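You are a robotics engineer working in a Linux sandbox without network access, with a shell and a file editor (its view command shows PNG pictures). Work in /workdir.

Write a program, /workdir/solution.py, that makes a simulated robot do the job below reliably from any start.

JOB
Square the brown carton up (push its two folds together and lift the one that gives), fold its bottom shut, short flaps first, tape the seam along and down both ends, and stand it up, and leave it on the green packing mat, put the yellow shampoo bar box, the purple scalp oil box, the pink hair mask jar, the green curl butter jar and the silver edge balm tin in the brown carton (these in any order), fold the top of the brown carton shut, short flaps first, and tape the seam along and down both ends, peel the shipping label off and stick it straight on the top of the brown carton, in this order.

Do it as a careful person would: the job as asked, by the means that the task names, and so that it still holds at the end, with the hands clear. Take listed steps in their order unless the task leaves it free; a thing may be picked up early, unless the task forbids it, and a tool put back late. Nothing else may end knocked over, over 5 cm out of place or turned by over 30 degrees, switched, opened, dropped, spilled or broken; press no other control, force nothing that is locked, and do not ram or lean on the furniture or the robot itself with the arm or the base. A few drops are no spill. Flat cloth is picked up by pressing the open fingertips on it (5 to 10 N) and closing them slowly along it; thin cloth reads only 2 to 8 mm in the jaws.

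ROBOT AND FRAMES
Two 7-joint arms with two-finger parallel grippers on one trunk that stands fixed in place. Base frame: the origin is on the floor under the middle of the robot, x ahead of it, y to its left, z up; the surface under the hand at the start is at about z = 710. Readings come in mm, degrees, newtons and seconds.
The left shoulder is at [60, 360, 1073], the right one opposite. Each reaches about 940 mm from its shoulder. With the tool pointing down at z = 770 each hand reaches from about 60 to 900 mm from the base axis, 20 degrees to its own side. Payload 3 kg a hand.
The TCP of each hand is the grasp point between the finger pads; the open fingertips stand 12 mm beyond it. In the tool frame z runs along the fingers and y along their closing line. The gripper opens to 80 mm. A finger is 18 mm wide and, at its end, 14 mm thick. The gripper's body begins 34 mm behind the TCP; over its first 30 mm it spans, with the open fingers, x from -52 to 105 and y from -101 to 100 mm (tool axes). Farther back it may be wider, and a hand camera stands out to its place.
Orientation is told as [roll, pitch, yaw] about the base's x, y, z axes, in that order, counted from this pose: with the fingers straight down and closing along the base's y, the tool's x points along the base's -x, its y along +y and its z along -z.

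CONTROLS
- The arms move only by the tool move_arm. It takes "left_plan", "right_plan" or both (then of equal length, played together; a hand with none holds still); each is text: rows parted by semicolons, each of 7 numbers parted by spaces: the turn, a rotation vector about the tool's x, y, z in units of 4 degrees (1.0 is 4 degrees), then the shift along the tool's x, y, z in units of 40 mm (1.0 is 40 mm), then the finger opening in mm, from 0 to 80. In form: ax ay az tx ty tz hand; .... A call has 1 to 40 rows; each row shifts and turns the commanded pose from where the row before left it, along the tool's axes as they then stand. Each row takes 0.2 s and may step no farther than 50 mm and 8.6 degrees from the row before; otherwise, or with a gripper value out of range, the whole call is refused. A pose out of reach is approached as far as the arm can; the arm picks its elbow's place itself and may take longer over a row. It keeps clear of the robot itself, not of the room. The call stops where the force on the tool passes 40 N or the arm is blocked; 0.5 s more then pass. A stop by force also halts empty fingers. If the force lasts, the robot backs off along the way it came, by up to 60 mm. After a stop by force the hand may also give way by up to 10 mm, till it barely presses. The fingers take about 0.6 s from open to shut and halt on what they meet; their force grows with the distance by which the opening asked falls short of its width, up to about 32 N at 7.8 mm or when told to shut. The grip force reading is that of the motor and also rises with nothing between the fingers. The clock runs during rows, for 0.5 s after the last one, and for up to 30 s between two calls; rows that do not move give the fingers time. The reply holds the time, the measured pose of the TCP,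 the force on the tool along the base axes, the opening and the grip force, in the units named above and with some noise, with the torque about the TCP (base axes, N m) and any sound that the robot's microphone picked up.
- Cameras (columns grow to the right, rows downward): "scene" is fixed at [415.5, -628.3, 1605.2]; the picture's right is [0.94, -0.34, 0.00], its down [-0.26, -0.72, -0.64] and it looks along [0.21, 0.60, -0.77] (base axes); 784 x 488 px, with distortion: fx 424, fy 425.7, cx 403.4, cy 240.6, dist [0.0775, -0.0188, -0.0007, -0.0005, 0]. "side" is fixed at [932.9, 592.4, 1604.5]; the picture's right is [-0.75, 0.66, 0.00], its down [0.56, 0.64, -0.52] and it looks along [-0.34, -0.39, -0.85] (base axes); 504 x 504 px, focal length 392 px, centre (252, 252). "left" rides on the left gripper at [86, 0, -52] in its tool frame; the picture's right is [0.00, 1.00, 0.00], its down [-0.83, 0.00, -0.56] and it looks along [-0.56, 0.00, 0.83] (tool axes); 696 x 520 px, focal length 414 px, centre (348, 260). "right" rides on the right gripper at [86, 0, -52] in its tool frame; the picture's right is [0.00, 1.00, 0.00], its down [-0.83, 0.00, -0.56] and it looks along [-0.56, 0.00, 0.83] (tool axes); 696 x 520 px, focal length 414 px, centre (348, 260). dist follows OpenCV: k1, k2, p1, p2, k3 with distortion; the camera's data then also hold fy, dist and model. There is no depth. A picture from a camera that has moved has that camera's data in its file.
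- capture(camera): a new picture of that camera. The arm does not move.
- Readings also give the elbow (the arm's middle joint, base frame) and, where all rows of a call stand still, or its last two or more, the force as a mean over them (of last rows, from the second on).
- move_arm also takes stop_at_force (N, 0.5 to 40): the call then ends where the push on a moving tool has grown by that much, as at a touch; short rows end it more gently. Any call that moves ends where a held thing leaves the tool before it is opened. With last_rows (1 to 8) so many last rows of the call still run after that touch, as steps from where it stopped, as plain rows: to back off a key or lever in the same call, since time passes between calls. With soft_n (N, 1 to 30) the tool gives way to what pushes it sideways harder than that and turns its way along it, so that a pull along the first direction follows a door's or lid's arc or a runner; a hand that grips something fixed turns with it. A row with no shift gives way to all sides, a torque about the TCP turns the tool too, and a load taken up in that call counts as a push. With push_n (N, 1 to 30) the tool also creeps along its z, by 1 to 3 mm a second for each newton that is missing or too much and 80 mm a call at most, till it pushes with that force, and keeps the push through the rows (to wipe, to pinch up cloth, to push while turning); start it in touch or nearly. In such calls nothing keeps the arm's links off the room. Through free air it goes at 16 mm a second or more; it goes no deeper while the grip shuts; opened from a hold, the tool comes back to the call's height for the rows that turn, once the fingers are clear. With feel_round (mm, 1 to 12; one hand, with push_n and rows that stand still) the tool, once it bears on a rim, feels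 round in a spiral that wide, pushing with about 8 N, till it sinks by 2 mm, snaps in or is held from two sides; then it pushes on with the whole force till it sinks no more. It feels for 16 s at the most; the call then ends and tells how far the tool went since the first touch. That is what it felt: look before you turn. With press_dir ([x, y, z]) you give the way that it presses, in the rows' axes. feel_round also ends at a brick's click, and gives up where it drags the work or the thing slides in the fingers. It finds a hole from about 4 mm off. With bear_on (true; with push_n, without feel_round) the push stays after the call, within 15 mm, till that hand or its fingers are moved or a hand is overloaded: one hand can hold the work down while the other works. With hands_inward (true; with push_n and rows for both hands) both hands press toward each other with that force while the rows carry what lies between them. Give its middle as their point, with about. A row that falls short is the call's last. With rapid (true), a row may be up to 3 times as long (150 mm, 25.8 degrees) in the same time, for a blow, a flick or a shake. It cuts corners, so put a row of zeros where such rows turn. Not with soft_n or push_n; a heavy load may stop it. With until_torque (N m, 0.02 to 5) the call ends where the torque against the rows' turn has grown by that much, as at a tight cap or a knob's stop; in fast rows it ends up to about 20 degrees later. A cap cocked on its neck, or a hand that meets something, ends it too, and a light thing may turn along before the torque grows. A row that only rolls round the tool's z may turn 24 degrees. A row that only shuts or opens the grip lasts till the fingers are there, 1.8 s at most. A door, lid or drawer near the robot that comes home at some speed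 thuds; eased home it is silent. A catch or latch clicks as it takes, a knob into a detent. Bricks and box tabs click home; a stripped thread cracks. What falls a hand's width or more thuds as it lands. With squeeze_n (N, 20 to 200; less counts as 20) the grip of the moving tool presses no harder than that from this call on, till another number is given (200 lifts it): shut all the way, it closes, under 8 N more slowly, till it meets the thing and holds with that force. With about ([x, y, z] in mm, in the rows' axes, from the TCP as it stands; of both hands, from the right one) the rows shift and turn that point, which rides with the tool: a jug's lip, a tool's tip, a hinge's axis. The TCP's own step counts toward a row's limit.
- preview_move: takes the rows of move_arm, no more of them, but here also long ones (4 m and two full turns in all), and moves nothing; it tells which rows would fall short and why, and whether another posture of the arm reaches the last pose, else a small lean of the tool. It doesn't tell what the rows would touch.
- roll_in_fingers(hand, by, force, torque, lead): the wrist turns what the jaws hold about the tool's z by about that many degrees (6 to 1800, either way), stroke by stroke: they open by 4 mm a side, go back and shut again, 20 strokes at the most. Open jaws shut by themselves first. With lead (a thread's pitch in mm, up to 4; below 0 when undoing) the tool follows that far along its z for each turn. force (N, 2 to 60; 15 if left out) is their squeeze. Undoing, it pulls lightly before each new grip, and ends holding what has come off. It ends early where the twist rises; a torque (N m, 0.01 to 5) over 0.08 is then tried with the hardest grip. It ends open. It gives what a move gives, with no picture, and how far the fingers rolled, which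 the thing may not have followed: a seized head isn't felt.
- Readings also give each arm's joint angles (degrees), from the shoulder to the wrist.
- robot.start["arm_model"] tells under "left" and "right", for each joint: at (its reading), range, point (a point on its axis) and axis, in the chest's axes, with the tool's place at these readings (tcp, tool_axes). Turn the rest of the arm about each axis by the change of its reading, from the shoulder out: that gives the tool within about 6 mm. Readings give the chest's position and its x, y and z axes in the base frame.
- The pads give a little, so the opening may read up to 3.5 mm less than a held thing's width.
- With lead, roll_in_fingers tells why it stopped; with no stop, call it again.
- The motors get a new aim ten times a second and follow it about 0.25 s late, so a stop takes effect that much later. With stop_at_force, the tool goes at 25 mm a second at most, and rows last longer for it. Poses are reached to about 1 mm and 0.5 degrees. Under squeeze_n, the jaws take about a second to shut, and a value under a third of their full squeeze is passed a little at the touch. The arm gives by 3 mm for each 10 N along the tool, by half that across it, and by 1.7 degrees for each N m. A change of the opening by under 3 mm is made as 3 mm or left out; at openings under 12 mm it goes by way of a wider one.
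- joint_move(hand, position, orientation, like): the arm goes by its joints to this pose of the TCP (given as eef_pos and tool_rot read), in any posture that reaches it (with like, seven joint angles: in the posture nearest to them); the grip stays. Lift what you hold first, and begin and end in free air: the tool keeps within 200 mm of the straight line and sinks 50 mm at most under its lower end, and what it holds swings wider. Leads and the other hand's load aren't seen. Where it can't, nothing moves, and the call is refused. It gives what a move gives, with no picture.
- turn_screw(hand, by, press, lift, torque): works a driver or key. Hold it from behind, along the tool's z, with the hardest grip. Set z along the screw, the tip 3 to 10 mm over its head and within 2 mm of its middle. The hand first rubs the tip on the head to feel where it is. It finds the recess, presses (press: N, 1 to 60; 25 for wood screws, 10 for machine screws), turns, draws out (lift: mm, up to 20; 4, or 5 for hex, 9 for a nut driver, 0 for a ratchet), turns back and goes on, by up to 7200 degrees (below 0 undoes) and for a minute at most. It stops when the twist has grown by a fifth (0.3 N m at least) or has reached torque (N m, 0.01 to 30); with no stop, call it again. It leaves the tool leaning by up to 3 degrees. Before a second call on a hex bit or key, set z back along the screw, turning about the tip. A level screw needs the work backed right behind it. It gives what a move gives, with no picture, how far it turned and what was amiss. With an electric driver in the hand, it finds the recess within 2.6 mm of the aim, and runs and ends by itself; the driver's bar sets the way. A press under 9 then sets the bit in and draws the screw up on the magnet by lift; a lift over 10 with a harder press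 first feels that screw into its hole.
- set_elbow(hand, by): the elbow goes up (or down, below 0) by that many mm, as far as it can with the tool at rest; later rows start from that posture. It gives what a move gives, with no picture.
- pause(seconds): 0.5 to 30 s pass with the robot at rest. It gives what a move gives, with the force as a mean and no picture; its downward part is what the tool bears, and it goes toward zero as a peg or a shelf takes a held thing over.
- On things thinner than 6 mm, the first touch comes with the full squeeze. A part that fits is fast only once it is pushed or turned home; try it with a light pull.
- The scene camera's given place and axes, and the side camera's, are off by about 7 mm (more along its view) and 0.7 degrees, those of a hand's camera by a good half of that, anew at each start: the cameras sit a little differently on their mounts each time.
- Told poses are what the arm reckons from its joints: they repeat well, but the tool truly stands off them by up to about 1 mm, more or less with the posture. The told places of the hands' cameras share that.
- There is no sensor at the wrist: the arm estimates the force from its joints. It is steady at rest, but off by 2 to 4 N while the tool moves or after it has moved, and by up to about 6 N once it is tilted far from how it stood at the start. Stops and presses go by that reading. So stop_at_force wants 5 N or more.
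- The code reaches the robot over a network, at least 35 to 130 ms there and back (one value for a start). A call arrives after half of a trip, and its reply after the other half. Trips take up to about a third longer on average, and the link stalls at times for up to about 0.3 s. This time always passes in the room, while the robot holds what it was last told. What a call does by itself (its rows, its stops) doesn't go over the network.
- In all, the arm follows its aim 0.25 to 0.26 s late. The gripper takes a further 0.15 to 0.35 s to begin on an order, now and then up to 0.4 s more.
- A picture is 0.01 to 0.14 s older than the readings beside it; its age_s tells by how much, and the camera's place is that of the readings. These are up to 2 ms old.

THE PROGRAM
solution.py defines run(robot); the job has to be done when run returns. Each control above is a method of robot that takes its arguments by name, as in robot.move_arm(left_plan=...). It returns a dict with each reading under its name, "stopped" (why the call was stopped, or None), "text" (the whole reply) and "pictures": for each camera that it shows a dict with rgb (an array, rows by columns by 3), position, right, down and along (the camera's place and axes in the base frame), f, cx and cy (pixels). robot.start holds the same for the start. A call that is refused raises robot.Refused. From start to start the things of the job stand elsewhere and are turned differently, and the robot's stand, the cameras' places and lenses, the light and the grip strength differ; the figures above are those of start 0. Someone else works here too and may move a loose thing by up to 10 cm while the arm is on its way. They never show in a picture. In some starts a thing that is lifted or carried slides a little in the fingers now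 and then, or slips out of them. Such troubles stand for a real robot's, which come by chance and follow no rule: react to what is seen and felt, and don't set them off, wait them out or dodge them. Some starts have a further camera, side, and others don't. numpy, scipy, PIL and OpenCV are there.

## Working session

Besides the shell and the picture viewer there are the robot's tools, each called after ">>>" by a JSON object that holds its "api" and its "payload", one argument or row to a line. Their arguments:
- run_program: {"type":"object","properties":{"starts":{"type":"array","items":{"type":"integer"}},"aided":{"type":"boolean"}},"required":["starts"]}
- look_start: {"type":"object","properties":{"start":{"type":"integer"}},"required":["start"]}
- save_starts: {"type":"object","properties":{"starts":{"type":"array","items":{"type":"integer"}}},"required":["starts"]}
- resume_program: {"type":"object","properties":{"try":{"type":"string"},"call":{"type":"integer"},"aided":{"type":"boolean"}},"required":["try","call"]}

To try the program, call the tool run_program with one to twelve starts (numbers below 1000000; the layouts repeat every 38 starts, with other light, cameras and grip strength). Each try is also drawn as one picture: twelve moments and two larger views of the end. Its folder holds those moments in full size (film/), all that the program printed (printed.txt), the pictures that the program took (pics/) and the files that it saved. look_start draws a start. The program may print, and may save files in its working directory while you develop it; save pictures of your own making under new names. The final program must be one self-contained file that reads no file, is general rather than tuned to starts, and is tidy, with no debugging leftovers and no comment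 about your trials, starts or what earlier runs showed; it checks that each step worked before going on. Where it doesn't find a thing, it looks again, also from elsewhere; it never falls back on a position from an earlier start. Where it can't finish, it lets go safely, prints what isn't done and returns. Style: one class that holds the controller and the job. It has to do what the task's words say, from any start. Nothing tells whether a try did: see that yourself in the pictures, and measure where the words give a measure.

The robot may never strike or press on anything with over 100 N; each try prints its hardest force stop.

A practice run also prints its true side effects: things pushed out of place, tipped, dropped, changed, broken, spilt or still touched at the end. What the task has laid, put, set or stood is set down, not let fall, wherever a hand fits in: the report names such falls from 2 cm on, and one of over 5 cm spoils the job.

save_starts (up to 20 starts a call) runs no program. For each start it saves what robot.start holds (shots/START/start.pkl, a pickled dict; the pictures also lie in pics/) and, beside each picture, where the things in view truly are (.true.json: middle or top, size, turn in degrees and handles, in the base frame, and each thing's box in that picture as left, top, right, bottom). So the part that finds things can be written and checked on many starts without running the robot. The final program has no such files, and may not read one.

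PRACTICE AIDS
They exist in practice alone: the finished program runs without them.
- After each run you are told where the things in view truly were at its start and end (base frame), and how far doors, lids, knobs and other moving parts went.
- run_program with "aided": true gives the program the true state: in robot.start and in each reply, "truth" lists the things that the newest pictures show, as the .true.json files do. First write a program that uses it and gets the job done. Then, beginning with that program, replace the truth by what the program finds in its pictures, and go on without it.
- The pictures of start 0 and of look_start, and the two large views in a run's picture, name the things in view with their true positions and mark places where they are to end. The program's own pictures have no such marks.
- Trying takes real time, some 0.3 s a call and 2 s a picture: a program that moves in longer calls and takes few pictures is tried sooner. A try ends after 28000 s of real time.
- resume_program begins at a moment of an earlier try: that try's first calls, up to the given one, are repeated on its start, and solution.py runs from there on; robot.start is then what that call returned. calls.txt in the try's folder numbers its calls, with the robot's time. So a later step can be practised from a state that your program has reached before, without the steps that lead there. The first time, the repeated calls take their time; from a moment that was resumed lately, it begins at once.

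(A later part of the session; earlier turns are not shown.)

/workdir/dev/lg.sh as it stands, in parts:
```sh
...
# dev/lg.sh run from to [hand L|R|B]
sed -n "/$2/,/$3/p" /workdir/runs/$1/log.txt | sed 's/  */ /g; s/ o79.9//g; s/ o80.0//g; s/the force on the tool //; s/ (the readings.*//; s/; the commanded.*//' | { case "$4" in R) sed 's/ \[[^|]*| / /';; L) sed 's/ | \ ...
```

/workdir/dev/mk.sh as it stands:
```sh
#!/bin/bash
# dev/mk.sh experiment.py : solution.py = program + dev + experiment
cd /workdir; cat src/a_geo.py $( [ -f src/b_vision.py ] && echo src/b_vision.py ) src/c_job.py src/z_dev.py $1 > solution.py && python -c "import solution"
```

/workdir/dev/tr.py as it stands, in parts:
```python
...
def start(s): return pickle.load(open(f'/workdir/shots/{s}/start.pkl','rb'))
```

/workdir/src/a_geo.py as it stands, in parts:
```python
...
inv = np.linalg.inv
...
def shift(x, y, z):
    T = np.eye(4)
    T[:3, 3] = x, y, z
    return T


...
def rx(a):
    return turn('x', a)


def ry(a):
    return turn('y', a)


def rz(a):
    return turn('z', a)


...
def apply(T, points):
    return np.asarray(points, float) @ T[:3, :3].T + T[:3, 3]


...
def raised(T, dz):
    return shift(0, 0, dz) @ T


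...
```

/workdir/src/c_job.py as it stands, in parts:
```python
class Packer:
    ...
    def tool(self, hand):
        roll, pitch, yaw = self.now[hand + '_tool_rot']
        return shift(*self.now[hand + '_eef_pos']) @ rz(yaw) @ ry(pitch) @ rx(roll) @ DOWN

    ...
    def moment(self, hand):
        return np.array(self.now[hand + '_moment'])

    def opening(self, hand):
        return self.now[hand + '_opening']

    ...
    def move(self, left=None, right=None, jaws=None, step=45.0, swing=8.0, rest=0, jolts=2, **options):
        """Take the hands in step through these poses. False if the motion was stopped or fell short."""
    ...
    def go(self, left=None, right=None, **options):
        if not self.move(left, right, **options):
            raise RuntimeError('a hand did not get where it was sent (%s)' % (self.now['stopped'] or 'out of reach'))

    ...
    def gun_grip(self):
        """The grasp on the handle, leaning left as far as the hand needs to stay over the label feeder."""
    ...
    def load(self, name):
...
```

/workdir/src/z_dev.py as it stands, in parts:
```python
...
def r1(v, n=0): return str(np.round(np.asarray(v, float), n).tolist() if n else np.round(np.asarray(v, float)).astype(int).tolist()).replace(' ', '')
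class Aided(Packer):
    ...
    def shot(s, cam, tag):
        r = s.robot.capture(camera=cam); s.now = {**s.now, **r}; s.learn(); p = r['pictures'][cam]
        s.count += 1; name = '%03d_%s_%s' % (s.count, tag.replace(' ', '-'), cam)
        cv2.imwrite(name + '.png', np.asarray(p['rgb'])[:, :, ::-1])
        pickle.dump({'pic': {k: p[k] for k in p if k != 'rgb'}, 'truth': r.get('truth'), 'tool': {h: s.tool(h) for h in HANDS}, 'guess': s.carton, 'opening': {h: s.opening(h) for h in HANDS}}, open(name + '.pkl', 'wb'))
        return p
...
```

>>> {"api": "run_program", "payload": {
  "starts": [19,28,20,4,8,11],
  "aided": true
}}

```text
start 19: the program ran to its end; ended at 367 s after 190 calls; force stops 0; side effects: none; picture: runs/064_start19/film.png
truly, at the start (base frame, mm): brown carton middle [507.0, -6.0, 715.0], turned 167.0 degrees; green packing mat top [610.0, 5.0, 712.0], turned -90.0 degrees; yellow shampoo bar box middle [378.0, 316.0, 725.0], turned -56.0 degrees; brown carton inside top [515.0, 38.0, 792.0], turned 167.0 degrees; purple scalp oil box middle [740.0, 249.0, 727.0], turned -177.0 degrees; pink hair mask jar middle [724.0, 319.0, 731.0], turned -160.0 degrees; green curl butter jar middle [542.0, 348.0, 731.0], turned 83.0 degrees; silver edge balm tin middle [830.0, 312.0, 724.0], turned -94.0 degrees; shipping label middle [624.0, -432.0, 785.0], turned -89.0 degrees; brown carton left top flap middle [516.0, -95.0, 723.0], turned to 0.0 degrees (shut 90.0, open 0.0); brown carton front top flap middle [486.0, -92.0, 715.0], turned to 0.1 degrees (shut 90.0, open 0.0); brown carton left wall middle [536.0, -13.0, 723.0], turned to 2.0 degrees (shut 90.0, open 0.0); brown carton back bottom flap middle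 [381.0, 116.0, 720.0], turned to 0.0 degrees (shut 90.0, open 0.0); red tape gun middle [628.0, -290.0, 739.0], turned 0.0 degrees; brown carton right bottom flap middle [351.0, 119.0, 712.0], turned to -0.0 degrees (shut 90.0, open 0.0); brown carton front bottom flap middle [527.0, 81.0, 716.0], turned to 0.3 degrees (shut 90.0, open 0.0)
truly, at the end (base frame, mm): brown carton middle [523.0, -55.0, 764.0], turned 87.0 degrees; green packing mat top [610.0, 5.0, 712.0], turned -90.0 degrees; yellow shampoo bar box middle [327.0, 346.0, 725.0], turned -52.0 degrees; brown carton inside top [600.0, -58.0, 720.0], turned 87.0 degrees; purple scalp oil box middle [740.0, 249.0, 727.0], turned -177.0 degrees; pink hair mask jar middle [724.0, 319.0, 731.0], turned -160.0 degrees; green curl butter jar middle [542.0, 348.0, 731.0], turned 83.0 degrees; silver edge balm tin middle [606.0, -117.0, 733.0], turned -170.0 degrees; shipping label middle [624.0, -432.0, 785.0], turned -89.0 degrees; brown carton left top flap middle [596.0, -199.0, 818.0], turned to -80.3 degrees (shut 90.0, open 0.0); brown carton left wall middle [596.0, -162.0, 764.0], turned to 87.5 degrees (shut 90.0, open 0.0); brown carton front top flap middle [516.0, -54.0, 852.0], turned to -11.6 degrees (shut 90.0, open 0.0); red tape gun middle [628.0, -292.0, 739.0], turned 1.0 degrees; brown carton back top flap middle [685.0, -55.0, 852.0], turned to -12.2 degrees (shut 90.0, open 0.0); label feeder middle [650.0, -431.0, 747.0], turned -89.0 degrees; brown carton right top flap middle [605.0, 90.0, 816.0], turned to -82.5 degrees (shut 90.0, open 0.0)
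truly, parts that move: brown carton left top flap turns from 90 (shut) to 0 (open) degrees: 0 at the start, -139.2 to 0.4 on the way, -80.3 at the end; brown carton front top flap turns from 90 (shut) to 0 (open) degrees: 0.1 at the start, -34 to 1.5 on the way, -11.6 at the end; brown carton left wall turns from 90 (shut) to 0 (open) degrees: 2 at the start, 2 to 135 on the way, 87.5 at the end; brown carton back bottom flap turns from 90 (shut) to 0 (open) degrees: 0 at the start, -2.4 to 90.3 on the way, 90 at the end; brown carton right bottom flap turns from 90 (shut) to 0 (open) degrees: -0 at the start, -0 to 151.6 on the way, 89.8 at the end; brown carton front bottom flap turns from 90 (shut) to 0 (open) degrees: 0.3 at the start, -1.2 to 90.3 on the way, 90.1 at the end; brown carton left bottom flap turns from 90 (shut) to 0 (open) degrees: 0 at the start, 0 to 154.8 on the way, 89.8 at the end; brown carton back wall turns from 90 (shut) to 0 (open) degrees: 178 at the start, 45 to 178 on the way, 92.5 at the end
FAILED the hand missed the yellow box [('fill', 771), ('load', 941), ('load', 751)]

start 28: the program ran to its end; ended at 432 s after 234 calls; force stops 0; side effects: none; picture: runs/064_start28/film.png
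truly, at the start (base frame, mm): brown carton middle [624.0, 121.0, 714.0], turned -99.0 degrees; green packing mat top [660.0, 55.0, 712.0], turned -90.0 degrees; yellow shampoo bar box middle [743.0, 443.0, 725.0], turned -3.0 degrees; brown carton inside top [580.0, 128.0, 790.0], turned -99.0 degrees; purple scalp oil box middle [681.0, 324.0, 727.0], turned 159.0 degrees; pink hair mask jar middle [469.0, 297.0, 731.0], turned 44.0 degrees; green curl butter jar middle [538.0, 427.0, 731.0], turned 76.0 degrees; silver edge balm tin middle [459.0, 169.0, 724.0], turned -141.0 degrees; shipping label middle [479.0, -404.0, 785.0], turned -94.0 degrees; brown carton right wall middle [595.0, -57.0, 716.0], turned to 2.0 degrees (shut 90.0, open 0.0); brown carton right bottom flap middle [511.0, -43.0, 716.0], turned to -0.0 degrees (shut 90.0, open 0.0); brown carton back wall middle [600.0, -27.0, 723.0], turned to 178.0 degrees (shut 90.0, open 0.0); brown carton back bottom flap middle [512.0, -12.0, 723.0], turned to 0.0 degrees (shut 90.0, open 0.0); brown carton right top flap middle [679.0, -70.0, 716.0], turned to -0.0 degrees (shut 90.0, open 0.0); brown carton back top flap middle [688.0, -41.0, 723.0], turned to 0.0 degrees (shut 90.0, open 0.0); red tape gun middle [669.0, -239.0, 739.0], turned 0.0 degrees
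truly, at the end (base frame, mm): brown carton middle [568.0, -9.0, 764.0], turned 87.0 degrees; yellow shampoo bar box middle [656.0, 56.0, 734.0], turned -3.0 degrees; brown carton inside top [645.0, -13.0, 720.0], turned 87.0 degrees; purple scalp oil box middle [650.0, -15.0, 775.0], turned 176.0 degrees; pink hair mask jar middle [650.0, -14.0, 737.0], turned 41.0 degrees; green curl butter jar middle [614.0, 315.0, 731.0], turned 103.0 degrees; silver edge balm tin middle [649.0, -73.0, 733.0], turned -160.0 degrees; shipping label middle [479.0, -404.0, 785.0], turned -94.0 degrees; brown carton right top flap middle [650.0, 135.0, 817.0], turned to -81.0 degrees (shut 90.0, open 0.0); brown carton left top flap middle [640.0, -154.0, 817.0], turned to -80.9 degrees (shut 90.0, open 0.0); brown carton right wall middle [650.0, 97.0, 764.0], turned to 87.4 degrees (shut 90.0, open 0.0); brown carton left wall middle [640.0, -116.0, 764.0], turned to 87.4 degrees (shut 90.0, open 0.0); brown carton front top flap middle [559.0, -8.0, 852.0], turned to -13.6 degrees (shut 90.0, open 0.0); red tape gun middle [668.0, -239.0, 739.0], turned 0.0 degrees; brown carton back top flap middle [729.0, -10.0, 852.0], turned to -11.6 degrees (shut 90.0, open 0.0); brown carton right bottom flap middle [650.0, 59.0, 717.0], turned to 89.8 degrees (shut 90.0, open 0.0)
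truly, parts that move: brown carton right wall turns from 90 (shut) to 0 (open) degrees: 2 at the start, 2 to 135 on the way, 87.4 at the end; brown carton right bottom flap turns from 90 (shut) to 0 (open) degrees: -0 at the start, -0 to 154.5 on the way, 89.8 at the end; brown carton back wall turns from 90 (shut) to 0 (open) degrees: 178 at the start, 45 to 178 on the way, 92.6 at the end; brown carton back bottom flap turns from 90 (shut) to 0 (open) degrees: 0 at the start, -2.2 to 90.3 on the way, 90 at the end; brown carton right top flap turns from 90 (shut) to 0 (open) degrees: -0 at the start, -140.9 to -0 on the way, -81 at the end; brown carton back top flap turns from 90 (shut) to 0 (open) degrees: 0 at the start, -34.1 to 2.8 on the way, -11.6 at the end; brown carton left bottom flap turns from 90 (shut) to 0 (open) degrees: 0 at the start, 0 to 154.2 on the way, 89.8 at the end; brown carton front bottom flap turns from 90 (shut) to 0 (open) degrees: 0 at the start, -1.2 to 90.3 on the way, 90.1 at the end
FAILED a hand did not get where it was sent (stopped in row 5 (left hand): the held thing left the tool; the commanded pose is now the measured one) [('fill', 771), ('load', 941), ('load', 762)]

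start 20: the program ran to its end; ended at 730 s after 382 calls; force stops 0; side effects: none; picture: runs/064_start20/film.png
truly, at the start (base frame, mm): green packing mat top [710.0, 105.0, 712.0], turned -90.0 degrees; yellow shampoo bar box middle [677.0, 552.0, 725.0], turned -147.0 degrees; brown carton inside top [709.0, 135.0, 790.0], turned -180.0 degrees; purple scalp oil box middle [902.0, 491.0, 727.0], turned 148.0 degrees; pink hair mask jar middle [852.0, 365.0, 731.0], turned -124.0 degrees; green curl butter jar middle [663.0, 363.0, 731.0], turned -79.0 degrees; silver edge balm tin middle [582.0, 404.0, 724.0], turned 96.0 degrees; shipping label middle [561.0, -364.0, 785.0], turned -90.0 degrees; brown carton left top flap middle [740.0, 6.0, 720.0], turned to 0.0 degrees (shut 90.0, open 0.0); brown carton front top flap middle [710.0, 2.0, 714.0], turned to 0.0 degrees (shut 90.0, open 0.0); brown carton back top flap middle [560.0, 1.0, 723.0], turned to 0.0 degrees (shut 90.0, open 0.0); brown carton back bottom flap middle [559.0, 179.0, 723.0], turned to 0.0 degrees (shut 90.0, open 0.0); brown carton left wall middle [740.0, 91.0, 720.0], turned to 2.0 degrees (shut 90.0, open 0.0); brown carton right bottom flap middle [529.0, 175.0, 716.0], turned to -0.0 degrees (shut 90.0, open 0.0); red tape gun middle [743.0, -204.0, 739.0], turned 5.0 degrees; brown carton back wall middle [560.0, 90.0, 723.0], turned to 178.0 degrees (shut 90.0, open 0.0)
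truly, at the end (base frame, mm): brown carton middle [655.0, -41.0, 764.0], turned 171.0 degrees; green packing mat top [710.0, 105.0, 712.0], turned -90.0 degrees; shipping label middle [652.0, 2.0, 817.0], turned -99.0 degrees; brown carton back top flap middle [667.0, 74.0, 815.0], turned to 90.2 degrees (shut 90.0, open 0.0); brown carton right top flap middle [596.0, 48.0, 811.0], turned to 90.0 degrees (shut 90.0, open 0.0); brown carton back wall middle [673.0, 112.0, 764.0], turned to 92.6 degrees (shut 90.0, open 0.0); brown carton left top flap middle [731.0, 23.0, 811.0], turned to 90.0 degrees (shut 90.0, open 0.0); brown carton front top flap middle [661.0, -3.0, 815.0], turned to 90.3 degrees (shut 90.0, open 0.0); brown carton right wall middle [558.0, 53.0, 764.0], turned to 87.4 degrees (shut 90.0, open 0.0); brown carton left wall middle [769.0, 19.0, 764.0], turned to 87.4 degrees (shut 90.0, open 0.0); label feeder middle [587.0, -364.0, 747.0], turned -90.0 degrees; red tape gun middle [744.0, -204.0, 739.0], turned 5.0 degrees; carton leaflet middle [1009.0, 141.0, 843.0], turned -92.0 degrees
truly, parts that move: brown carton left top flap turns from 90 (shut) to 0 (open) degrees: 0 at the start, -139.7 to 129.9 on the way, 90 at the end; brown carton front top flap turns from 90 (shut) to 0 (open) degrees: 0 at the start, -33.7 to 90.6 on the way, 90.3 at the end; brown carton back top flap turns from 90 (shut) to 0 (open) degrees: 0 at the start, -34.1 to 90.3 on the way, 90.2 at the end; brown carton back bottom flap turns from 90 (shut) to 0 (open) degrees: 0 at the start, -2.6 to 90.3 on the way, 90 at the end; brown carton left wall turns from 90 (shut) to 0 (open) degrees: 2 at the start, 2 to 135 on the way, 87.4 at the end; brown carton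 right bottom flap turns from 90 (shut) to 0 (open) degrees: -0 at the start, -0 to 153.1 on the way, 89.7 at the end; brown carton back wall turns from 90 (shut) to 0 (open) degrees: 178 at the start, 45 to 178 on the way, 92.6 at the end; brown carton right top flap turns from 90 (shut) to 0 (open) degrees: -0 at the start, -138.8 to 103 on the way, 90 at the end
FAILED a hand did not get where it was sent (out of reach) [('see_carton', 922), ('step_back', 319)]

start 4: the program crashed; ended at 12 s after 11 calls; force stops 0; side effects: none; picture: runs/064_start4/film.png
truly, at the start (base frame, mm): brown carton middle [503.0, -34.0, 715.0], turned -174.0 degrees; green packing mat top [610.0, -45.0, 712.0], turned -90.0 degrees; yellow shampoo bar box middle [499.0, 333.0, 725.0], turned -167.0 degrees; brown carton inside top [496.0, 10.0, 792.0], turned -174.0 degrees; purple scalp oil box middle [753.0, 284.0, 727.0], turned 96.0 degrees; pink hair mask jar middle [686.0, 390.0, 731.0], turned -170.0 degrees; green curl butter jar middle [460.0, 235.0, 731.0], turned -87.0 degrees; silver edge balm tin middle [615.0, 210.0, 724.0], turned -23.0 degrees; shipping label middle [511.0, -519.0, 785.0], turned -91.0 degrees; brown carton left bottom flap middle [525.0, 53.0, 722.0], turned to 0.0 degrees (shut 90.0, open 0.0); brown carton left top flap middle [541.0, -116.0, 723.0], turned to 0.0 degrees (shut 90.0, open 0.0); brown carton front bottom flap middle [494.0, 54.0, 715.0], turned to 0.0 degrees (shut 90.0, open 0.0); brown carton front top flap middle [512.0, -123.0, 715.0], turned to 0.2 degrees (shut 90.0, open 0.0); brown carton left wall middle [533.0, -31.0, 723.0], turned to 2.0 degrees (shut 90.0, open 0.0); carton leaflet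 middle [894.0, -138.0, 843.0], turned -98.0 degrees; red tape gun middle [598.0, -348.0, 739.0], turned 1.0 degrees
truly, at the end (base frame, mm): green packing mat top [610.0, -45.0, 712.0], turned -90.0 degrees; yellow shampoo bar box middle [499.0, 333.0, 725.0], turned -167.0 degrees; brown carton inside top [496.0, 10.0, 792.0], turned -174.0 degrees; purple scalp oil box middle [753.0, 284.0, 727.0], turned 96.0 degrees; pink hair mask jar middle [686.0, 390.0, 731.0], turned -170.0 degrees; green curl butter jar middle [460.0, 235.0, 731.0], turned -87.0 degrees; silver edge balm tin middle [615.0, 210.0, 724.0], turned -23.0 degrees; shipping label middle [511.0, -519.0, 785.0], turned -91.0 degrees; brown carton back top flap middle [362.0, -137.0, 720.0], turned to 0.0 degrees (shut 90.0, open 0.0); brown carton back bottom flap middle [345.0, 40.0, 719.0], turned to 0.0 degrees (shut 90.0, open 0.0); brown carton right top flap middle [332.0, -136.0, 712.0], turned to 0.0 degrees (shut 90.0, open 0.0); brown carton front bottom flap middle [494.0, 54.0, 715.0], turned to 0.0 degrees (shut 90.0, open 0.0); brown carton left bottom flap middle [525.0, 53.0, 722.0], turned to 0.0 degrees (shut 90.0, open 0.0); brown carton right bottom flap middle [316.0, 33.0, 712.0], turned to 0.0 degrees (shut 90.0, open 0.0); brown carton front top flap middle [512.0, -123.0, 715.0], turned to 0.2 degrees (shut 90.0, open 0.0); red tape gun middle [598.0, -348.0, 739.0], turned 1.0 degrees
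truly, parts that move: brown carton left bottom flap turns from 90 (shut) to 0 (open) degrees: 0 at the start, 0 to 0 on the way, 0 at the end; brown carton left top flap turns from 90 (shut) to 0 (open) degrees: 0 at the start, 0 to 0 on the way, 0 at the end; brown carton front bottom flap turns from 90 (shut) to 0 (open) degrees: 0 at the start, 0 to 0 on the way, 0 at the end; brown carton front top flap turns from 90 (shut) to 0 (open) degrees: 0.2 at the start, 0.2 to 0.2 on the way, 0.2 at the end; brown carton left wall turns from 90 (shut) to 0 (open) degrees: 2 at the start, 2 to 2 on the way, 2 at the end; brown carton back top flap turns from 90 (shut) to 0 (open) degrees: 0 at the start, 0 to 0 on the way, 0 at the end; brown carton back bottom flap turns from 90 (shut) to 0 (open) degrees: 0 at the start, 0 to 0 on the way, 0 at the end; brown carton back wall turns from 90 (shut) to 0 (open) degrees: 178 at the start, 178 to 178 on the way, 178 at the end
Traceback (most recent call last):
  File "solution.py", line 946, in run
    try: b.run(); print('DONE')
         ~~~~~^^
  File "solution.py", line 857, in run
    part()
    ~~~~^^
  File "solution.py", line 361, in align_flat
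    self.see_carton('flat')
    ~~~~~~~~~~~~~~~^^^^^^^^
  File "solution.py", line 925, in see_carton
    old = s.carton; s.carton = s.true_carton(state, d); s.fresh = d
                               ~~~~~~~~~~~~~^^^^^^^^^^
  File "solution.py", line 911, in true_carton
    ax = d['brown carton back wall']['axis']; yaw = np.degrees(np.arctan2(-ax[1], -ax[0]))
         ~^^^^^^^^^^^^^^^^^^^^^^^^^^
KeyError: 'brown carton back wall'

start 8: the program ran to its end; ended at 198 s after 104 calls; force stops 0; side effects: none; picture: runs/064_start8/film.png
truly, at the start (base frame, mm): brown carton middle [483.0, 209.0, 714.0], turned -114.0 degrees; green packing mat top [610.0, 155.0, 712.0], turned -90.0 degrees; yellow shampoo bar box middle [403.0, 434.0, 725.0], turned 169.0 degrees; brown carton inside top [441.0, 227.0, 790.0], turned -114.0 degrees; purple scalp oil box middle [720.0, 446.0, 727.0], turned 123.0 degrees; pink hair mask jar middle [584.0, 609.0, 731.0], turned 128.0 degrees; green curl butter jar middle [457.0, 580.0, 731.0], turned 13.0 degrees; silver edge balm tin middle [773.0, 224.0, 725.0], turned -97.0 degrees; shipping label middle [507.0, -291.0, 785.0], turned -91.0 degrees; brown carton back top flap middle [505.0, 36.0, 723.0], turned to 0.0 degrees (shut 90.0, open 0.0); brown carton back wall middle [423.0, 71.0, 722.0], turned to 178.0 degrees (shut 90.0, open 0.0); red tape gun middle [631.0, -138.0, 739.0], turned 2.0 degrees; brown carton front top flap middle [565.0, 173.0, 715.0], turned to 0.0 degrees (shut 90.0, open 0.0); brown carton left top flap middle [573.0, 202.0, 722.0], turned to 0.0 degrees (shut 90.0, open 0.0); brown carton back bottom flap middle [342.0, 107.0, 721.0], turned to 0.0 degrees (shut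 90.0, open 0.0); brown carton left wall middle [495.0, 236.0, 721.0], turned to 2.0 degrees (shut 90.0, open 0.0)
truly, at the end (base frame, mm): brown carton middle [598.0, -1.0, 838.0], turned 0.0 degrees; green packing mat top [610.0, 155.0, 712.0], turned -90.0 degrees; yellow shampoo bar box middle [403.0, 434.0, 725.0], turned 169.0 degrees; brown carton inside top [597.0, 76.0, 883.0], turned 0.0 degrees; purple scalp oil box middle [720.0, 446.0, 727.0], turned 123.0 degrees; pink hair mask jar middle [584.0, 609.0, 731.0], turned 128.0 degrees; green curl butter jar middle [457.0, 580.0, 731.0], turned 13.0 degrees; silver edge balm tin middle [773.0, 224.0, 725.0], turned -97.0 degrees; shipping label middle [507.0, -291.0, 785.0], turned -91.0 degrees; red tape gun middle [566.0, -167.0, 765.0], turned 21.0 degrees; brown carton front bottom flap middle [598.0, 38.0, 889.0], turned to 90.3 degrees (shut 90.0, open 0.0); brown carton back bottom flap middle [604.0, 115.0, 889.0], turned to 90.3 degrees (shut 90.0, open 0.0); brown carton back wall middle [603.0, 153.0, 838.0], turned to 92.6 degrees (shut 90.0, open 0.0); brown carton left bottom flap middle [532.0, 74.0, 885.0], turned to 91.0 degrees (shut 90.0, open 0.0); label feeder middle [533.0, -292.0, 747.0], turned -91.0 degrees; brown carton front top flap middle [598.0, 0.0, 750.0], turned to 1.2 degrees (shut 90.0, open 0.0)
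truly, parts that move: brown carton back top flap turns from 90 (shut) to 0 (open) degrees: 0 at the start, -0.3 to 1.8 on the way, 1.5 at the end; brown carton back wall turns from 90 (shut) to 0 (open) degrees: 178 at the start, 45 to 178 on the way, 92.6 at the end; brown carton front top flap turns from 90 (shut) to 0 (open) degrees: 0 at the start, 0 to 1.2 on the way, 1.2 at the end; brown carton left top flap turns from 90 (shut) to 0 (open) degrees: 0 at the start, 0 to 0.2 on the way, 0.2 at the end; brown carton back bottom flap turns from 90 (shut) to 0 (open) degrees: 0 at the start, -2.5 to 90.3 on the way, 90.3 at the end; brown carton left wall turns from 90 (shut) to 0 (open) degrees: 2 at the start, 2 to 135 on the way, 87.4 at the end; brown carton left bottom flap turns from 90 (shut) to 0 (open) degrees: 0 at the start, 0 to 155.4 on the way, 91 at the end; brown carton front bottom flap turns from 90 (shut) to 0 (open) degrees: 0.1 at the start, -1.3 to 90.3 on the way, 90.3 at the end
FAILED a hand did not get where it was sent (stopped in row 14 (right hand): the held thing left the tool; the commanded pose is now the measured one) [('tape_seam', 602), ('put_gun_back', 535)]

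start 11: the program ran to its end; ended at 167 s after 92 calls; force stops 0; side effects: pk carton back bottom is still touched; pk carton front bottom is still touched; pk gun is still touched; picture: runs/064_start11/film.png
truly, at the start (base frame, mm): brown carton middle [722.0, 176.0, 714.0], turned -116.0 degrees; green packing mat top [710.0, 155.0, 712.0], turned -90.0 degrees; yellow shampoo bar box middle [657.0, 536.0, 725.0], turned 37.0 degrees; brown carton inside top [682.0, 196.0, 790.0], turned -116.0 degrees; purple scalp oil box middle [824.0, 467.0, 727.0], turned -113.0 degrees; pink hair mask jar middle [517.0, 131.0, 731.0], turned -83.0 degrees; green curl butter jar middle [460.0, 267.0, 731.0], turned -23.0 degrees; silver edge balm tin middle [713.0, 447.0, 724.0], turned 171.0 degrees; shipping label middle [641.0, -317.0, 785.0], turned -88.0 degrees; brown carton right bottom flap middle [566.0, 52.0, 716.0], turned to -0.0 degrees (shut 90.0, open 0.0); brown carton back bottom flap middle [576.0, 81.0, 723.0], turned to 0.0 degrees (shut 90.0, open 0.0); brown carton right wall middle [642.0, 15.0, 716.0], turned to 2.0 degrees (shut 90.0, open 0.0); brown carton back wall middle [655.0, 42.0, 723.0], turned to 178.0 degrees (shut 90.0, open 0.0); brown carton right top flap middle [718.0, -23.0, 716.0], turned to -0.0 degrees (shut 90.0, open 0.0); brown carton back top flap middle [735.0, 2.0, 723.0], turned to 0.0 degrees (shut 90.0, open 0.0); label feeder middle [667.0, -316.0, 747.0], turned -88.0 degrees
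truly, at the end (base frame, mm): brown carton middle [650.0, 2.0, 838.0], turned -18.0 degrees; green packing mat top [710.0, 155.0, 712.0], turned -90.0 degrees; yellow shampoo bar box middle [657.0, 536.0, 725.0], turned 37.0 degrees; brown carton inside top [673.0, 75.0, 883.0], turned -18.0 degrees; purple scalp oil box middle [824.0, 467.0, 727.0], turned -113.0 degrees; pink hair mask jar middle [506.0, 130.0, 731.0], turned -81.0 degrees; green curl butter jar middle [460.0, 267.0, 731.0], turned -23.0 degrees; silver edge balm tin middle [713.0, 447.0, 724.0], turned 171.0 degrees; shipping label middle [641.0, -317.0, 785.0], turned -88.0 degrees; brown carton left bottom flap middle [610.0, 94.0, 885.0], turned to 90.0 degrees (shut 90.0, open 0.0); red tape gun middle [837.0, 37.0, 991.0], turned 60.0 degrees; brown carton left wall middle [575.0, 107.0, 838.0], turned to 87.4 degrees (shut 90.0, open 0.0); brown carton front bottom flap middle [661.0, 39.0, 889.0], turned to 90.3 degrees (shut 90.0, open 0.0); brown carton back bottom flap middle [691.0, 110.0, 889.0], turned to 90.3 degrees (shut 90.0, open 0.0); brown carton back wall middle [703.0, 147.0, 838.0], turned to 92.6 degrees (shut 90.0, open 0.0); brown carton left top flap middle [575.0, 107.0, 753.0], turned to 0.0 degrees (shut 90.0, open 0.0)
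truly, parts that move: brown carton right bottom flap turns from 90 (shut) to 0 (open) degrees: -0 at the start, -0 to 151.7 on the way, 89.1 at the end; brown carton back bottom flap turns from 90 (shut) to 0 (open) degrees: 0 at the start, -2.4 to 90.3 on the way, 90.3 at the end; brown carton right wall turns from 90 (shut) to 0 (open) degrees: 2 at the start, 2 to 135 on the way, 87.4 at the end; brown carton back wall turns from 90 (shut) to 0 (open) degrees: 178 at the start, 45 to 178 on the way, 92.6 at the end; brown carton right top flap turns from 90 (shut) to 0 (open) degrees: -0 at the start, -0 to -0 on the way, -0 at the end; brown carton back top flap turns from 90 (shut) to 0 (open) degrees: 0 at the start, 0 to 0 on the way, 0 at the end; brown carton front bottom flap turns from 90 (shut) to 0 (open) degrees: 0 at the start, -1.3 to 90.3 on the way, 90.3 at the end; brown carton left bottom flap turns from 90 (shut) to 0 (open) degrees: 0 at the start, 0 to 153 on the way, 90 at the end
FAILED the roller does not find the wall [('tape_seam', 578), ('bear_on_wall', 565)]
```

```bash
cd /workdir && f(){ sed 's/  */ /g; s/ o79.9//g; s/ o80.[01]//g; s/the force on the tool //; s/ (the readings.*//; s/; the commanded.*//'; }; L(){ sed 's/ | \[[^ ]* F[^ ]* M[^ ]*\( o[0-9.]*\)\?/ /'; }; R(){ sed 's/ \[[^|]*| / /'; }; echo 19; tail -n 9 runs/064_start19/log.txt | f | L | sed 's/C\[.*//' | cut -c1-150; echo 28; tail -n 9 runs/064_start28/log.txt | f | L | sed 's/C\[.*rw=87//' | cut -c1-150; echo 8; tail -n 7 runs/064_start8/log.txt | f | R | cut -c1-190; grep -c . runs/064_start8/log.txt; echo 11; tail -n 12 runs/064_start11/log.txt | f | R | sed 's/bbf.*G/G/' | cut -c1-150; echo 20; tail -n 5 runs/064_start20/log.txt | f | cut -c1-250; grep -h MOVED runs/064_start11/log.txt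 runs/064_start8/log.txt
```

```text
19
LOOK wide [600,-55] 87.0 off [1,-2] -1 
 358 see_good:937 [366,314,995] F[2,0,2] M0.12  
MOVED yellow shampoo bar box [378,316,725] [364,324,725] 0
 362 pick:724 [375,316,790] F[0,1,3] M-0.12  
MOVED yellow shampoo bar box [364,324,725] [327,346,725] 0
 363 pick:725 [375,316,745] F[1,1,2] M0.09  
 365 pick:726 [375,317,745] F[-1,1,2] M0.0 o0.0  
 366 pick:727 [376,315,944] F[1,1,2] M-0.02 o0.0  
FAILED the hand missed the yellow box
28
 422 see_good:937 [528,427,990] F[-1,-1,0] M0.1  C[568,-9,764] y87 t90 btf=-12 ftf=-14 lbf=90 ltf=-81 lw=87 
 426 pick:724 [536,426,798] F[-1,-1,0] M0.06  C[568,-9,764] y87 t90 btf=-12 ftf=-14 ltf=-81 lw=87 rtf=-81 
 427 pick:725 [537,426,752] F[-1,0,1] M-0.08  C[568,-9,764] y87 t90 btf=-12 ftf=-14 ltf=-81 lw=87 rtf=-81 
 429 pick:726 [536,426,752] F[-1,0,0] M-0.02 o50.6  C[568,-9,764] y87 t90 btf=-12 ftf=-14 ltf=-81 lw=87 rtf=-81 
 430 pick:727 [537,426,952] F[-1,-1,-2] M0.04 o50.6  C[568,-9,764] y87 t90 btf=-12 ftf=-14 ltf=-81 lw=87 rtf=-81 
MOVED green curl butter jar [540,426,931] [614,315,731] 0
 432 load:762 [603,267,984] F[0,1,0] M0.08 o0.0   heard: thud stopped in row 5 (left hand): the held thing left the tool
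 q [-52,15,64,123,-18,53,22] [-4,5,12,120,16,54,-91]
FAILED a hand did not get where it was sent (stopped in row 5 (left hand): the held thing left the tool
8
 189 tape_seam:599 [372,75,994] F[-5,1,-4] M0.92 o22.3 C[598,-1,838] y0 t90 bbf=90 fbf=90 lbf=91 lw=87 rw=87 G[415,75,976] t89 
 190 tape_seam:599 [381,76,1000] F[-4,1,-5] M0.92 o22.3 C[598,-1,838] y0 t90 bbf=90 fbf=90 lbf=91 lw=87 rw=87 G[422,76,980] t89 heard: snap
 192 tape_seam:600 [339,74,1020] F[-3,1,-3] M0.28 o22.1 C[598,0,838] y0 t90 bbf=90 fbf=90 lbf=91 lw=87 rw=87 G[380,75,999] t90 
 195 tape_seam:601 [411,-96,1130] F[-2,1,-4] M0.39 o22.0 C[598,-1,838] y0 t90 bbf=90 fbf=90 lbf=91 rw=87 G[453,-95,1109] t90 
 198 put_gun_back:535 [550,-153,946] F[-1,0,1] M-0.11 o0.0 C[598,-1,838] y0 t90 bbf=90 fbf=90 lbf=91 G[566,-167,765] t23 stopped in row 14 (right hand): the held thing left the tool
 q [-24,9,25,116,25,57,-103] [-4,9,27,128,-3,46,25]
FAILED a hand did not get where it was sent (stopped in row 14 (right hand): the held thing left the tool
92
11
 148 tape_seam:574 [734,-177,931] F[1,-2,-6] M0.25 o22.0 C[650,4,838] y-18 t90 G[774,-162,916] t19 
 151 bear_down:278 [734,-176,930] F[0,-1,-5] M0.17 o22.0 C[650,2,838] y-18 t90 G[774,-161,916] t19 
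 152 bear_down:284 [734,-176,930] F[0,-1,-5] M0.16 o22.0 C[650,2,838] y-18 t90 G[774,-161,916] t19 
 158 tape_seam:576 [838,23,1033] F[1,2,-5] M0.02 o22.0 C[650,3,838] y-18 t90 G[859,31,994] t108 
 159 bear_on_wall:556 [828,26,1028] F[-1,2,-6] M0.08 o22.0 C[650,2,838] y-18 t90 G[850,35,989] t108 
 161 bear_on_wall:560 [821,28,1028] F[5,1,-4] M-0.54 o22.0 C[650,2,838] y-18 t90 G[843,36,990] t108 
 162 bear_on_wall:560 [820,29,1028] F[5,1,-4] M-0.62 o22.1 C[650,2,838] y-18 t90 G[842,36,990] t108 
 163 bear_on_wall:560 [818,29,1028] F[5,2,-5] M-0.63 o22.1 C[650,2,838] y-18 t90 G[841,36,989] t108 
 164 bear_on_wall:560 [818,29,1028] F[4,1,-6] M-0.63 o22.2 C[650,2,838] y-18 t90 G[840,37,990] t108 
 165 bear_on_wall:560 [816,29,1028] F[4,1,-6] M-0.66 o22.4 C[650,2,838] y-18 t90 G[838,37,990] t108 
 166 bear_on_wall:560 [814,30,1029] F[4,1,-6] M-0.57 o22.6 C[650,2,838] y-18 t90 G[837,37,991] t108 
FAILED the roller does not find the wall
20
 726 stick_label:819 [664,165,983] F[2,0,0] M0.21 o8.6 | [553,-184,1023] F[0,0,0] M0.03 o16.3 C[655,-41,764] y171 t90 btf=90 ftf=90 ltf=90 lw=87 rtf=90 rw=87 LAB[652,2,817] y-99 t0 
 727 step_back:318 [664,165,990] F[2,1,-2] M0.18 o8.6 | [553,-184,1023] F[0,0,0] M-0.04 o16.3 C[655,-41,764] y171 t90 btf=90 ftf=90 ltf=90 lw=87 rtf=90 rw=87 LAB[652,2,817] y-99 t0 
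 730 step_back:319 [656,192,1001] F[2,1,0] M0.18 | [571,-189,1024] F[1,1,-1] M-0.17 C[655,-41,764] y171 t90 bbf=90 btf=90 ftf=90 ltf=90 rtf=90 rw=87 LAB[652,2,817] y-99 t0 right hand out of reach, approached as far as the arm can: row 6 (row 6: joint
 q [-48,40,68,105,-12,60,-86] [111,99,-102,134,83,68,119]
FAILED a hand did not get where it was sent (out of reach)
MOVED pink hair mask jar [515,130,731] [506,130,731] 0
```

View /workdir/runs/064_start8/film.png

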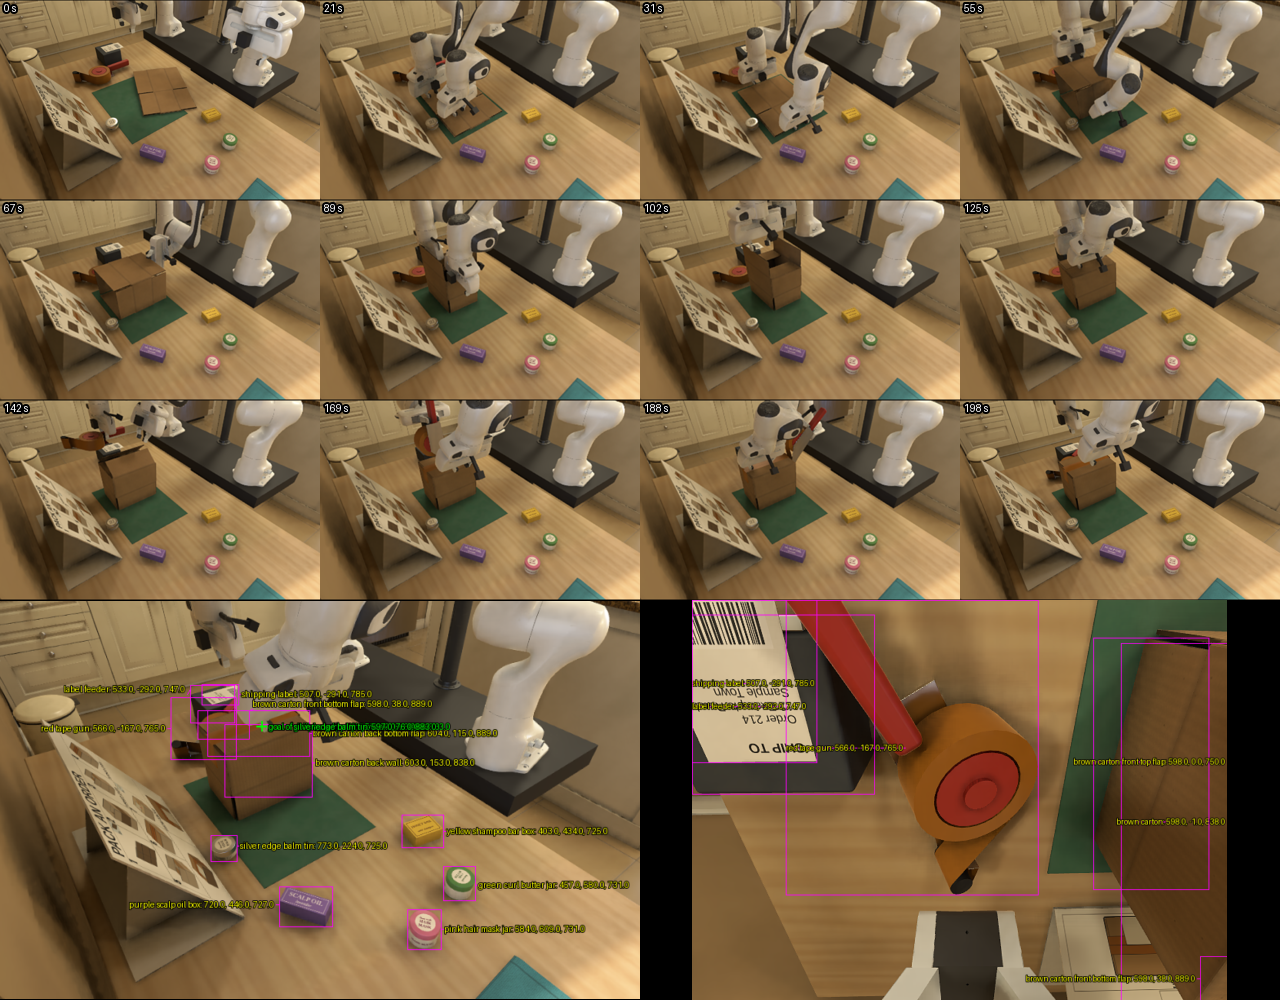

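```bash
cd /workdir && f(){ sed 's/  */ /g; s/ o79.9//g; s/ o80.[01]//g; s/the force on the tool //; s/ (the readings.*//; s/; the commanded.*//'; }; R(){ sed 's/ \[[^|]*| / /'; }; for r in 064_start11 064_start8 064_start19 064_start28 064_start20 062_start0 062_start1; do echo $r; grep -A1 "take_gun" runs/$r/log.txt | grep " G\[" | f | R | sed 's/C\[.* G/G/' | cut -c1-100;  done; tail -5 runs/064_start11/printed.txt | cut -c1-200; ls runs/064_start11/ | head -40 | tr '\n' ' '; python - <<'E'
import pickle
for s in (0,1,8,11,19,20,28):
    d=pickle.load(open(f'shots/{s}/start.pkl','rb')); 
    if s==0: print([k for k in d], d['text'][-600:])
E
```

```text
064_start11
 146 take_gun:528 [734,-177,780] F[-1,0,-5] M0.03 o22.0 G[775,-164,769] t15 
 148 tape_seam:574 [734,-177,931] F[1,-2,-6] M0.25 o22.0 G[774,-162,916] t19 
064_start8
 138 take_gun:528 [590,-156,782] F[1,0,-6] M0.36 o22.0 G[632,-137,777] t10 
 142 tape_seam:574 [589,-156,932] F[0,0,-6] M0.27 o22.0 G[631,-137,930] t0 
064_start19
 159 take_gun:528 [585,-306,780] F[0,0,-4] M0.25 o22.0 G[627,-290,774] t13 
 162 tape_seam:574 [586,-306,930] F[1,0,-3] M0.18 o22.0 G[628,-288,928] t3 
064_start28
 141 take_gun:528 [625,-256,779] F[1,-1,-4] M0.32 o21.8 G[668,-238,778] t1 
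 144 tape_seam:574 [626,-255,929] F[2,0,-4] M0.41 o21.8 G[669,-237,929] t0 
064_start20
 156 take_gun:528 [702,-223,780] F[1,1,-5] M0.31 o22.0 G[744,-203,779] t0 
 159 tape_seam:574 [702,-224,930] F[0,0,-5] M0.16 o22.0 G[743,-203,929] t0 
 587 take_gun:528 [701,-224,781] F[0,0,-6] M0.25 o22.0 G[743,-203,778] t1 
 590 tape_seam:574 [701,-223,932] F[0,-1,-4] M0.22 o22.0 G[742,-202,928] t0 
062_start0
 145 take_gun:521 [578,-267,780] F[0,-1,-6] M0.33 o21.8 G[620,-250,779] t1 
 148 tape_seam:567 [578,-266,930] F[0,1,-5] M0.35 o21.8 G[620,-249,929] t0 
 587 take_gun:521 [580,-268,780] F[-1,-1,-5] M0.26 o21.8 G[619,-251,778] t0 
 591 tape_seam:567 [580,-266,930] F[1,0,-7] M0.23 o21.8 G[619,-249,928] t0 
062_start1
 164 take_gun:520 [765,-157,745] F[2,2,6] M-0.4 o22.2 G[807,-142,742] t8 
 165 take_gun:521 [764,-158,780] F[0,0,-5] M0.23 o21.8 G[806,-144,775] t10 
 168 tape_seam:567 [763,-158,930] F[0,0,-5] M0.18 o21.8 G[806,-143,929] t1 
 608 take_gun:521 [762,-158,779] F[1,0,-4] M0.23 o21.8 G[805,-143,777] t8 
 612 tape_seam:567 [762,-157,930] F[0,0,-4] M0.31 o21.8 G[805,-142,930] t0 
FAILED the roller does not find the wall [('tape_seam', 578), ('bear_on_wall', 565)]
001_survey_left.pkl 001_survey_left.png 002_survey_right.pkl 002_survey_right.png 003_survey_left.pkl 003_survey_left.png 004_survey_right.pkl 004_survey_right.png 005_flat_left.pkl 005_flat_left.png 006_flat_right.pkl 006_flat_right.png 007_flat_left.pkl 007_flat_left.png 008_flat_right.pkl 008_flat_right.png 009_lying_left.pkl 009_lying_left.png 010_lying_right.pkl 010_lying_right.png 011_tube_left.pkl 011_tube_left.png 012_tube_right.pkl 012_tube_right.png 013_tube_left.pkl 013_tube_left.png 014_tube_right.pkl 014_tube_right.png 015_tube_left.pkl 015_tube_left.png 016_tube_right.pkl 016_tube_right.png 017_bottom-roof_left.pkl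 017_bottom-roof_left.png 018_bottom-roof_right.pkl 018_bottom-roof_right.png 019_gun_right.pkl 019_gun_right.png 020_failed_scene.pkl 020_failed_scene.png ['stopped', 'text', 'time_s', 'left_eef_pos', 'left_tool_rot', 'left_force', 'left_moment', 'left_opening', 'left_grasp_force', 'left_joint angles', 'left_elbow', 'right_eef_pos', 'right_tool_rot', 'right_force', 'right_moment', 'right_opening', 'right_grasp_force', 'right_joint angles', 'right_elbow', 'chest position', 'chest axes', 'pictures', 'arm_model'] 1016.5]
left_tool_rot: [0.0, 0.0, 0.0]
left_force: [0.0, 0.0, 0.0]
left_moment: [0.0, 0.0, 0.0]
left_opening: 80.1
left_grasp_force: 0.0
left_joint angles: [-4.1, -23.8, 3.0, 151.8, 1.5, 51.9, -2.3]
left_elbow: [7.9, 352.0, 1395.0]
right_eef_pos: [481.4, -56.3, 965.3]
right_tool_rot: [0.0, 0.1, 0.0]
right_force: [0.0, 0.0, 0.0]
right_moment: [0.0, 0.0, 0.0]
right_opening: 80.1
right_grasp_force: 0.1
right_joint angles: [30.9, 3.3, 4.9, 131.4, -0.4, 45.4, 36.0]
right_elbow: [142.1, -301.7, 1383.9]
chest position: [0.0, 0.0, 1073.2]
chest axes: [[1.0, 0.0, 0.0], [0.0, 1.0, 0.0], [0.0, 0.0, 1.0]]
```

```bash
cd /workdir && awk '$2>=140 && $2<=149' runs/064_start11/calls.txt; grep "see_gun\|take_gun" runs/064_start11/log.txt | sed 's/  */ /g; s/ \[[^|]*| / /' | cut -c1-70; cat > dev/e48.py <<'E'
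def run(robot):
    s = Aided(robot); s.label = shift(641, -317, 785) @ rz(2)
    def rep(tag):
        s.shot('right', tag); t = s.known['red tape gun']
        print(tag, 'grip', s.now['right_grasp_force'], s.opening('right'), 'M', s.moment('right').round(2), 'G', r1(apply(inv(s.tool('right')), t['centre']), 1), t['yaw'], t['tilt'])
    t = s.known['red tape gun']; s.gun = shift(*t['centre'][:2], 739) @ rz(t['yaw']); print(t)
    for k, (dx, lean) in enumerate(((0, 0), (0, 0), (7, 0), (0, 10), (0, 16))):
        grip, tilt = s.gun_grip(); grip = grip @ shift(-dx, 0, 0) @ ry(-lean)
        s.go(right=grip @ shift(0, 0, -70), jaws={'right': 50}); s.go(right=grip, step=20)
        s.go(jaws={'right': 0}, rest=4); rep('shut%d' % k)
        s.go(right=raised(grip, 40), step=15); rep('up%d' % k)
        s.go(right=raised(grip @ rx(-tilt), 120), step=30); rep('top%d' % k)
        s.go(right=raised(grip @ rx(-tilt / 2), 30)); s.move(right=raised(grip @ rx(-tilt / 2), -4), step=5, stop_at_force=12)
        s.go(jaws={'right': 50}, rest=1); s.go(right=raised(grip, 120)); s.shot('right', 'down')
        t = s.known['red tape gun']; s.gun = shift(*t['centre'][:2], 739) @ rz(t['yaw'])
E
dev/mk.sh dev/e48.py
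```

```text
75 140.0 s capture
76 141.5 s move_arm
77 142.8 s move_arm
78 144.8 s move_arm
79 145.9 s move_arm
80 148.5 s move_arm
 140 see_gun:929 [707,-162,985] F[1,1,0] M0.08 o80.0 C[650,4,838] y-18
 142 take_gun:525 [735,-164,810] F[-2,0,-1] M-0.31 o50.0 C[650,4,838] 
 143 take_gun:526 [735,-177,741] F[1,-1,-1] M0.02 o50.0 C[650,4,838] y
 145 take_gun:527 [735,-176,742] F[0,1,1] M0.06 o24.0 C[650,4,838] y-1
 146 take_gun:528 [734,-177,780] F[-1,0,-5] M0.03 o22.0 C[650,4,838] y
```

>>> {"api": "resume_program", "payload": {
  "try": "064_start11",
  "call": 75,
  "aided": true
}}

```text
start 11: the program ran to its end; ended at 206 s after 65 calls; force stops 0; side effects: none; picture: runs/065_start11/film.png
truly, at the start (base frame, mm): brown carton middle [722.0, 176.0, 714.0], turned -116.0 degrees; green packing mat top [710.0, 155.0, 712.0], turned -90.0 degrees; yellow shampoo bar box middle [657.0, 536.0, 725.0], turned 37.0 degrees; brown carton inside top [682.0, 196.0, 790.0], turned -116.0 degrees; purple scalp oil box middle [824.0, 467.0, 727.0], turned -113.0 degrees; pink hair mask jar middle [517.0, 131.0, 731.0], turned -83.0 degrees; green curl butter jar middle [460.0, 267.0, 731.0], turned -23.0 degrees; silver edge balm tin middle [713.0, 447.0, 724.0], turned 171.0 degrees; shipping label middle [641.0, -317.0, 785.0], turned -88.0 degrees; brown carton right bottom flap middle [566.0, 52.0, 716.0], turned to -0.0 degrees (shut 90.0, open 0.0); brown carton back bottom flap middle [576.0, 81.0, 723.0], turned to 0.0 degrees (shut 90.0, open 0.0); brown carton right wall middle [642.0, 15.0, 716.0], turned to 2.0 degrees (shut 90.0, open 0.0); brown carton back wall middle [655.0, 42.0, 723.0], turned to 178.0 degrees (shut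 90.0, open 0.0); brown carton right top flap middle [718.0, -23.0, 716.0], turned to -0.0 degrees (shut 90.0, open 0.0); brown carton back top flap middle [735.0, 2.0, 723.0], turned to 0.0 degrees (shut 90.0, open 0.0); label feeder middle [667.0, -316.0, 747.0], turned -88.0 degrees
truly, at the end (base frame, mm): brown carton middle [650.0, 4.0, 838.0], turned -18.0 degrees; green packing mat top [710.0, 155.0, 712.0], turned -90.0 degrees; yellow shampoo bar box middle [657.0, 536.0, 725.0], turned 37.0 degrees; purple scalp oil box middle [824.0, 467.0, 727.0], turned -113.0 degrees; pink hair mask jar middle [506.0, 130.0, 731.0], turned -81.0 degrees; green curl butter jar middle [460.0, 267.0, 731.0], turned -23.0 degrees; silver edge balm tin middle [713.0, 447.0, 724.0], turned 171.0 degrees; shipping label middle [641.0, -317.0, 785.0], turned -88.0 degrees; red tape gun middle [774.0, -176.0, 739.0], turned -1.0 degrees; label feeder middle [667.0, -316.0, 747.0], turned -88.0 degrees; brown carton back bottom flap middle [694.0, 119.0, 913.0], turned to 51.4 degrees (shut 90.0, open 0.0); brown carton front top flap middle [650.0, 5.0, 750.0], turned to 1.6 degrees (shut 90.0, open 0.0); brown carton front bottom flap middle [659.0, 32.0, 913.0], turned to 51.4 degrees (shut 90.0, open 0.0); brown carton right bottom flap middle [743.0, 56.0, 886.0], turned to 89.1 degrees (shut 90.0, open 0.0); brown carton back wall middle [704.0, 148.0, 838.0], turned to 92.6 degrees (shut 90.0, open 0.0); brown carton left bottom flap middle [611.0, 95.0, 885.0], turned to 89.8 degrees (shut 90.0, open 0.0)
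truly, parts that move: brown carton right bottom flap turns from 90 (shut) to 0 (open) degrees: -0 at the start, -0 to 151.7 on the way, 89.1 at the end; brown carton back bottom flap turns from 90 (shut) to 0 (open) degrees: 0 at the start, -2.4 to 90.3 on the way, 51.4 at the end; brown carton right wall turns from 90 (shut) to 0 (open) degrees: 2 at the start, 2 to 135 on the way, 87.4 at the end; brown carton back wall turns from 90 (shut) to 0 (open) degrees: 178 at the start, 45 to 178 on the way, 92.6 at the end; brown carton right top flap turns from 90 (shut) to 0 (open) degrees: -0 at the start, -0 to -0 on the way, -0 at the end; brown carton back top flap turns from 90 (shut) to 0 (open) degrees: 0 at the start, 0 to 0 on the way, 0 at the end; brown carton front bottom flap turns from 90 (shut) to 0 (open) degrees: 0 at the start, -1.3 to 90.3 on the way, 51.4 at the end; brown carton left bottom flap turns from 90 (shut) to 0 (open) degrees: 0 at the start, 0 to 153 on the way, 89.8 at the end
{'name': 'red tape gun', 'centre': [777.0, -163.0, 739.0], 'size': [307.0, 125.0, 58.0], 'yaw': -4.0, 'tilt': 0, 'foot_top_z': [710.0, 768.0], 'handles': [[683.0, -174.0, 739.0]]}
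shut0 grip 21.0 23.9 M [0.28 0.2  0.14] G [-41.6,17.2,-1.3] -4.0 3
up0 grip 21.5 22.0 M [-0.25 -0.24 -0.05] G [-40.5,17.5,10.6] -7.0 18
top0 grip 20.6 22.0 M [-0.08  0.26  0.07] G [-39.3,17.9,13.6] -4.0 19
shut1 grip 21.5 23.8 M [ 0.01 -0.11 -0.06] G [-42.7,16.9,-1.5] -4.0 4
up1 grip 20.6 22.0 M [-0.07  0.33 -0.01] G [-41.1,17.3,10.2] -7.0 18
top1 grip 21.2 22.0 M [-0.33  0.16  0.04] G [-40.3,18.0,12.7] -4.0 18
shut2 grip 21.2 23.8 M [ 0.18 -0.27  0.14] G [-35.4,17.3,-1.6] -4.0 3
up2 grip 20.4 22.0 M [-0.16  0.24  0.01] G [-35.5,17.6,0.7] -4.0 10
top2 grip 20.6 22.0 M [-0.19  0.06 -0.06] G [-34.5,17.2,2.8] -4.0 4
shut3 grip 21.0 24.4 M [ 0.28 -0.03  0.06] G [-42.8,18.6,4.3] -2.0 4
up3 grip 20.7 22.0 M [-0.36  0.06  0.18] G [-40.6,17.3,13.1] -6.0 15
top3 grip 21.2 22.0 M [-0.19  0.56 -0.17] G [-40.9,17.4,13.6] -2.0 9
shut4 grip 20.8 24.0 M [-0.03 -0.39  0.1 ] G [-41.6,18.3,8.9] -1.0 5
up4 grip 20.2 22.0 M [-0.5  -0.02 -0.08] G [-41.2,17.5,12.6] -3.0 13
top4 grip 21.0 22.0 M [-0.15  0.07  0.07] G [-41.7,17.9,12.8] 0.0 3
```

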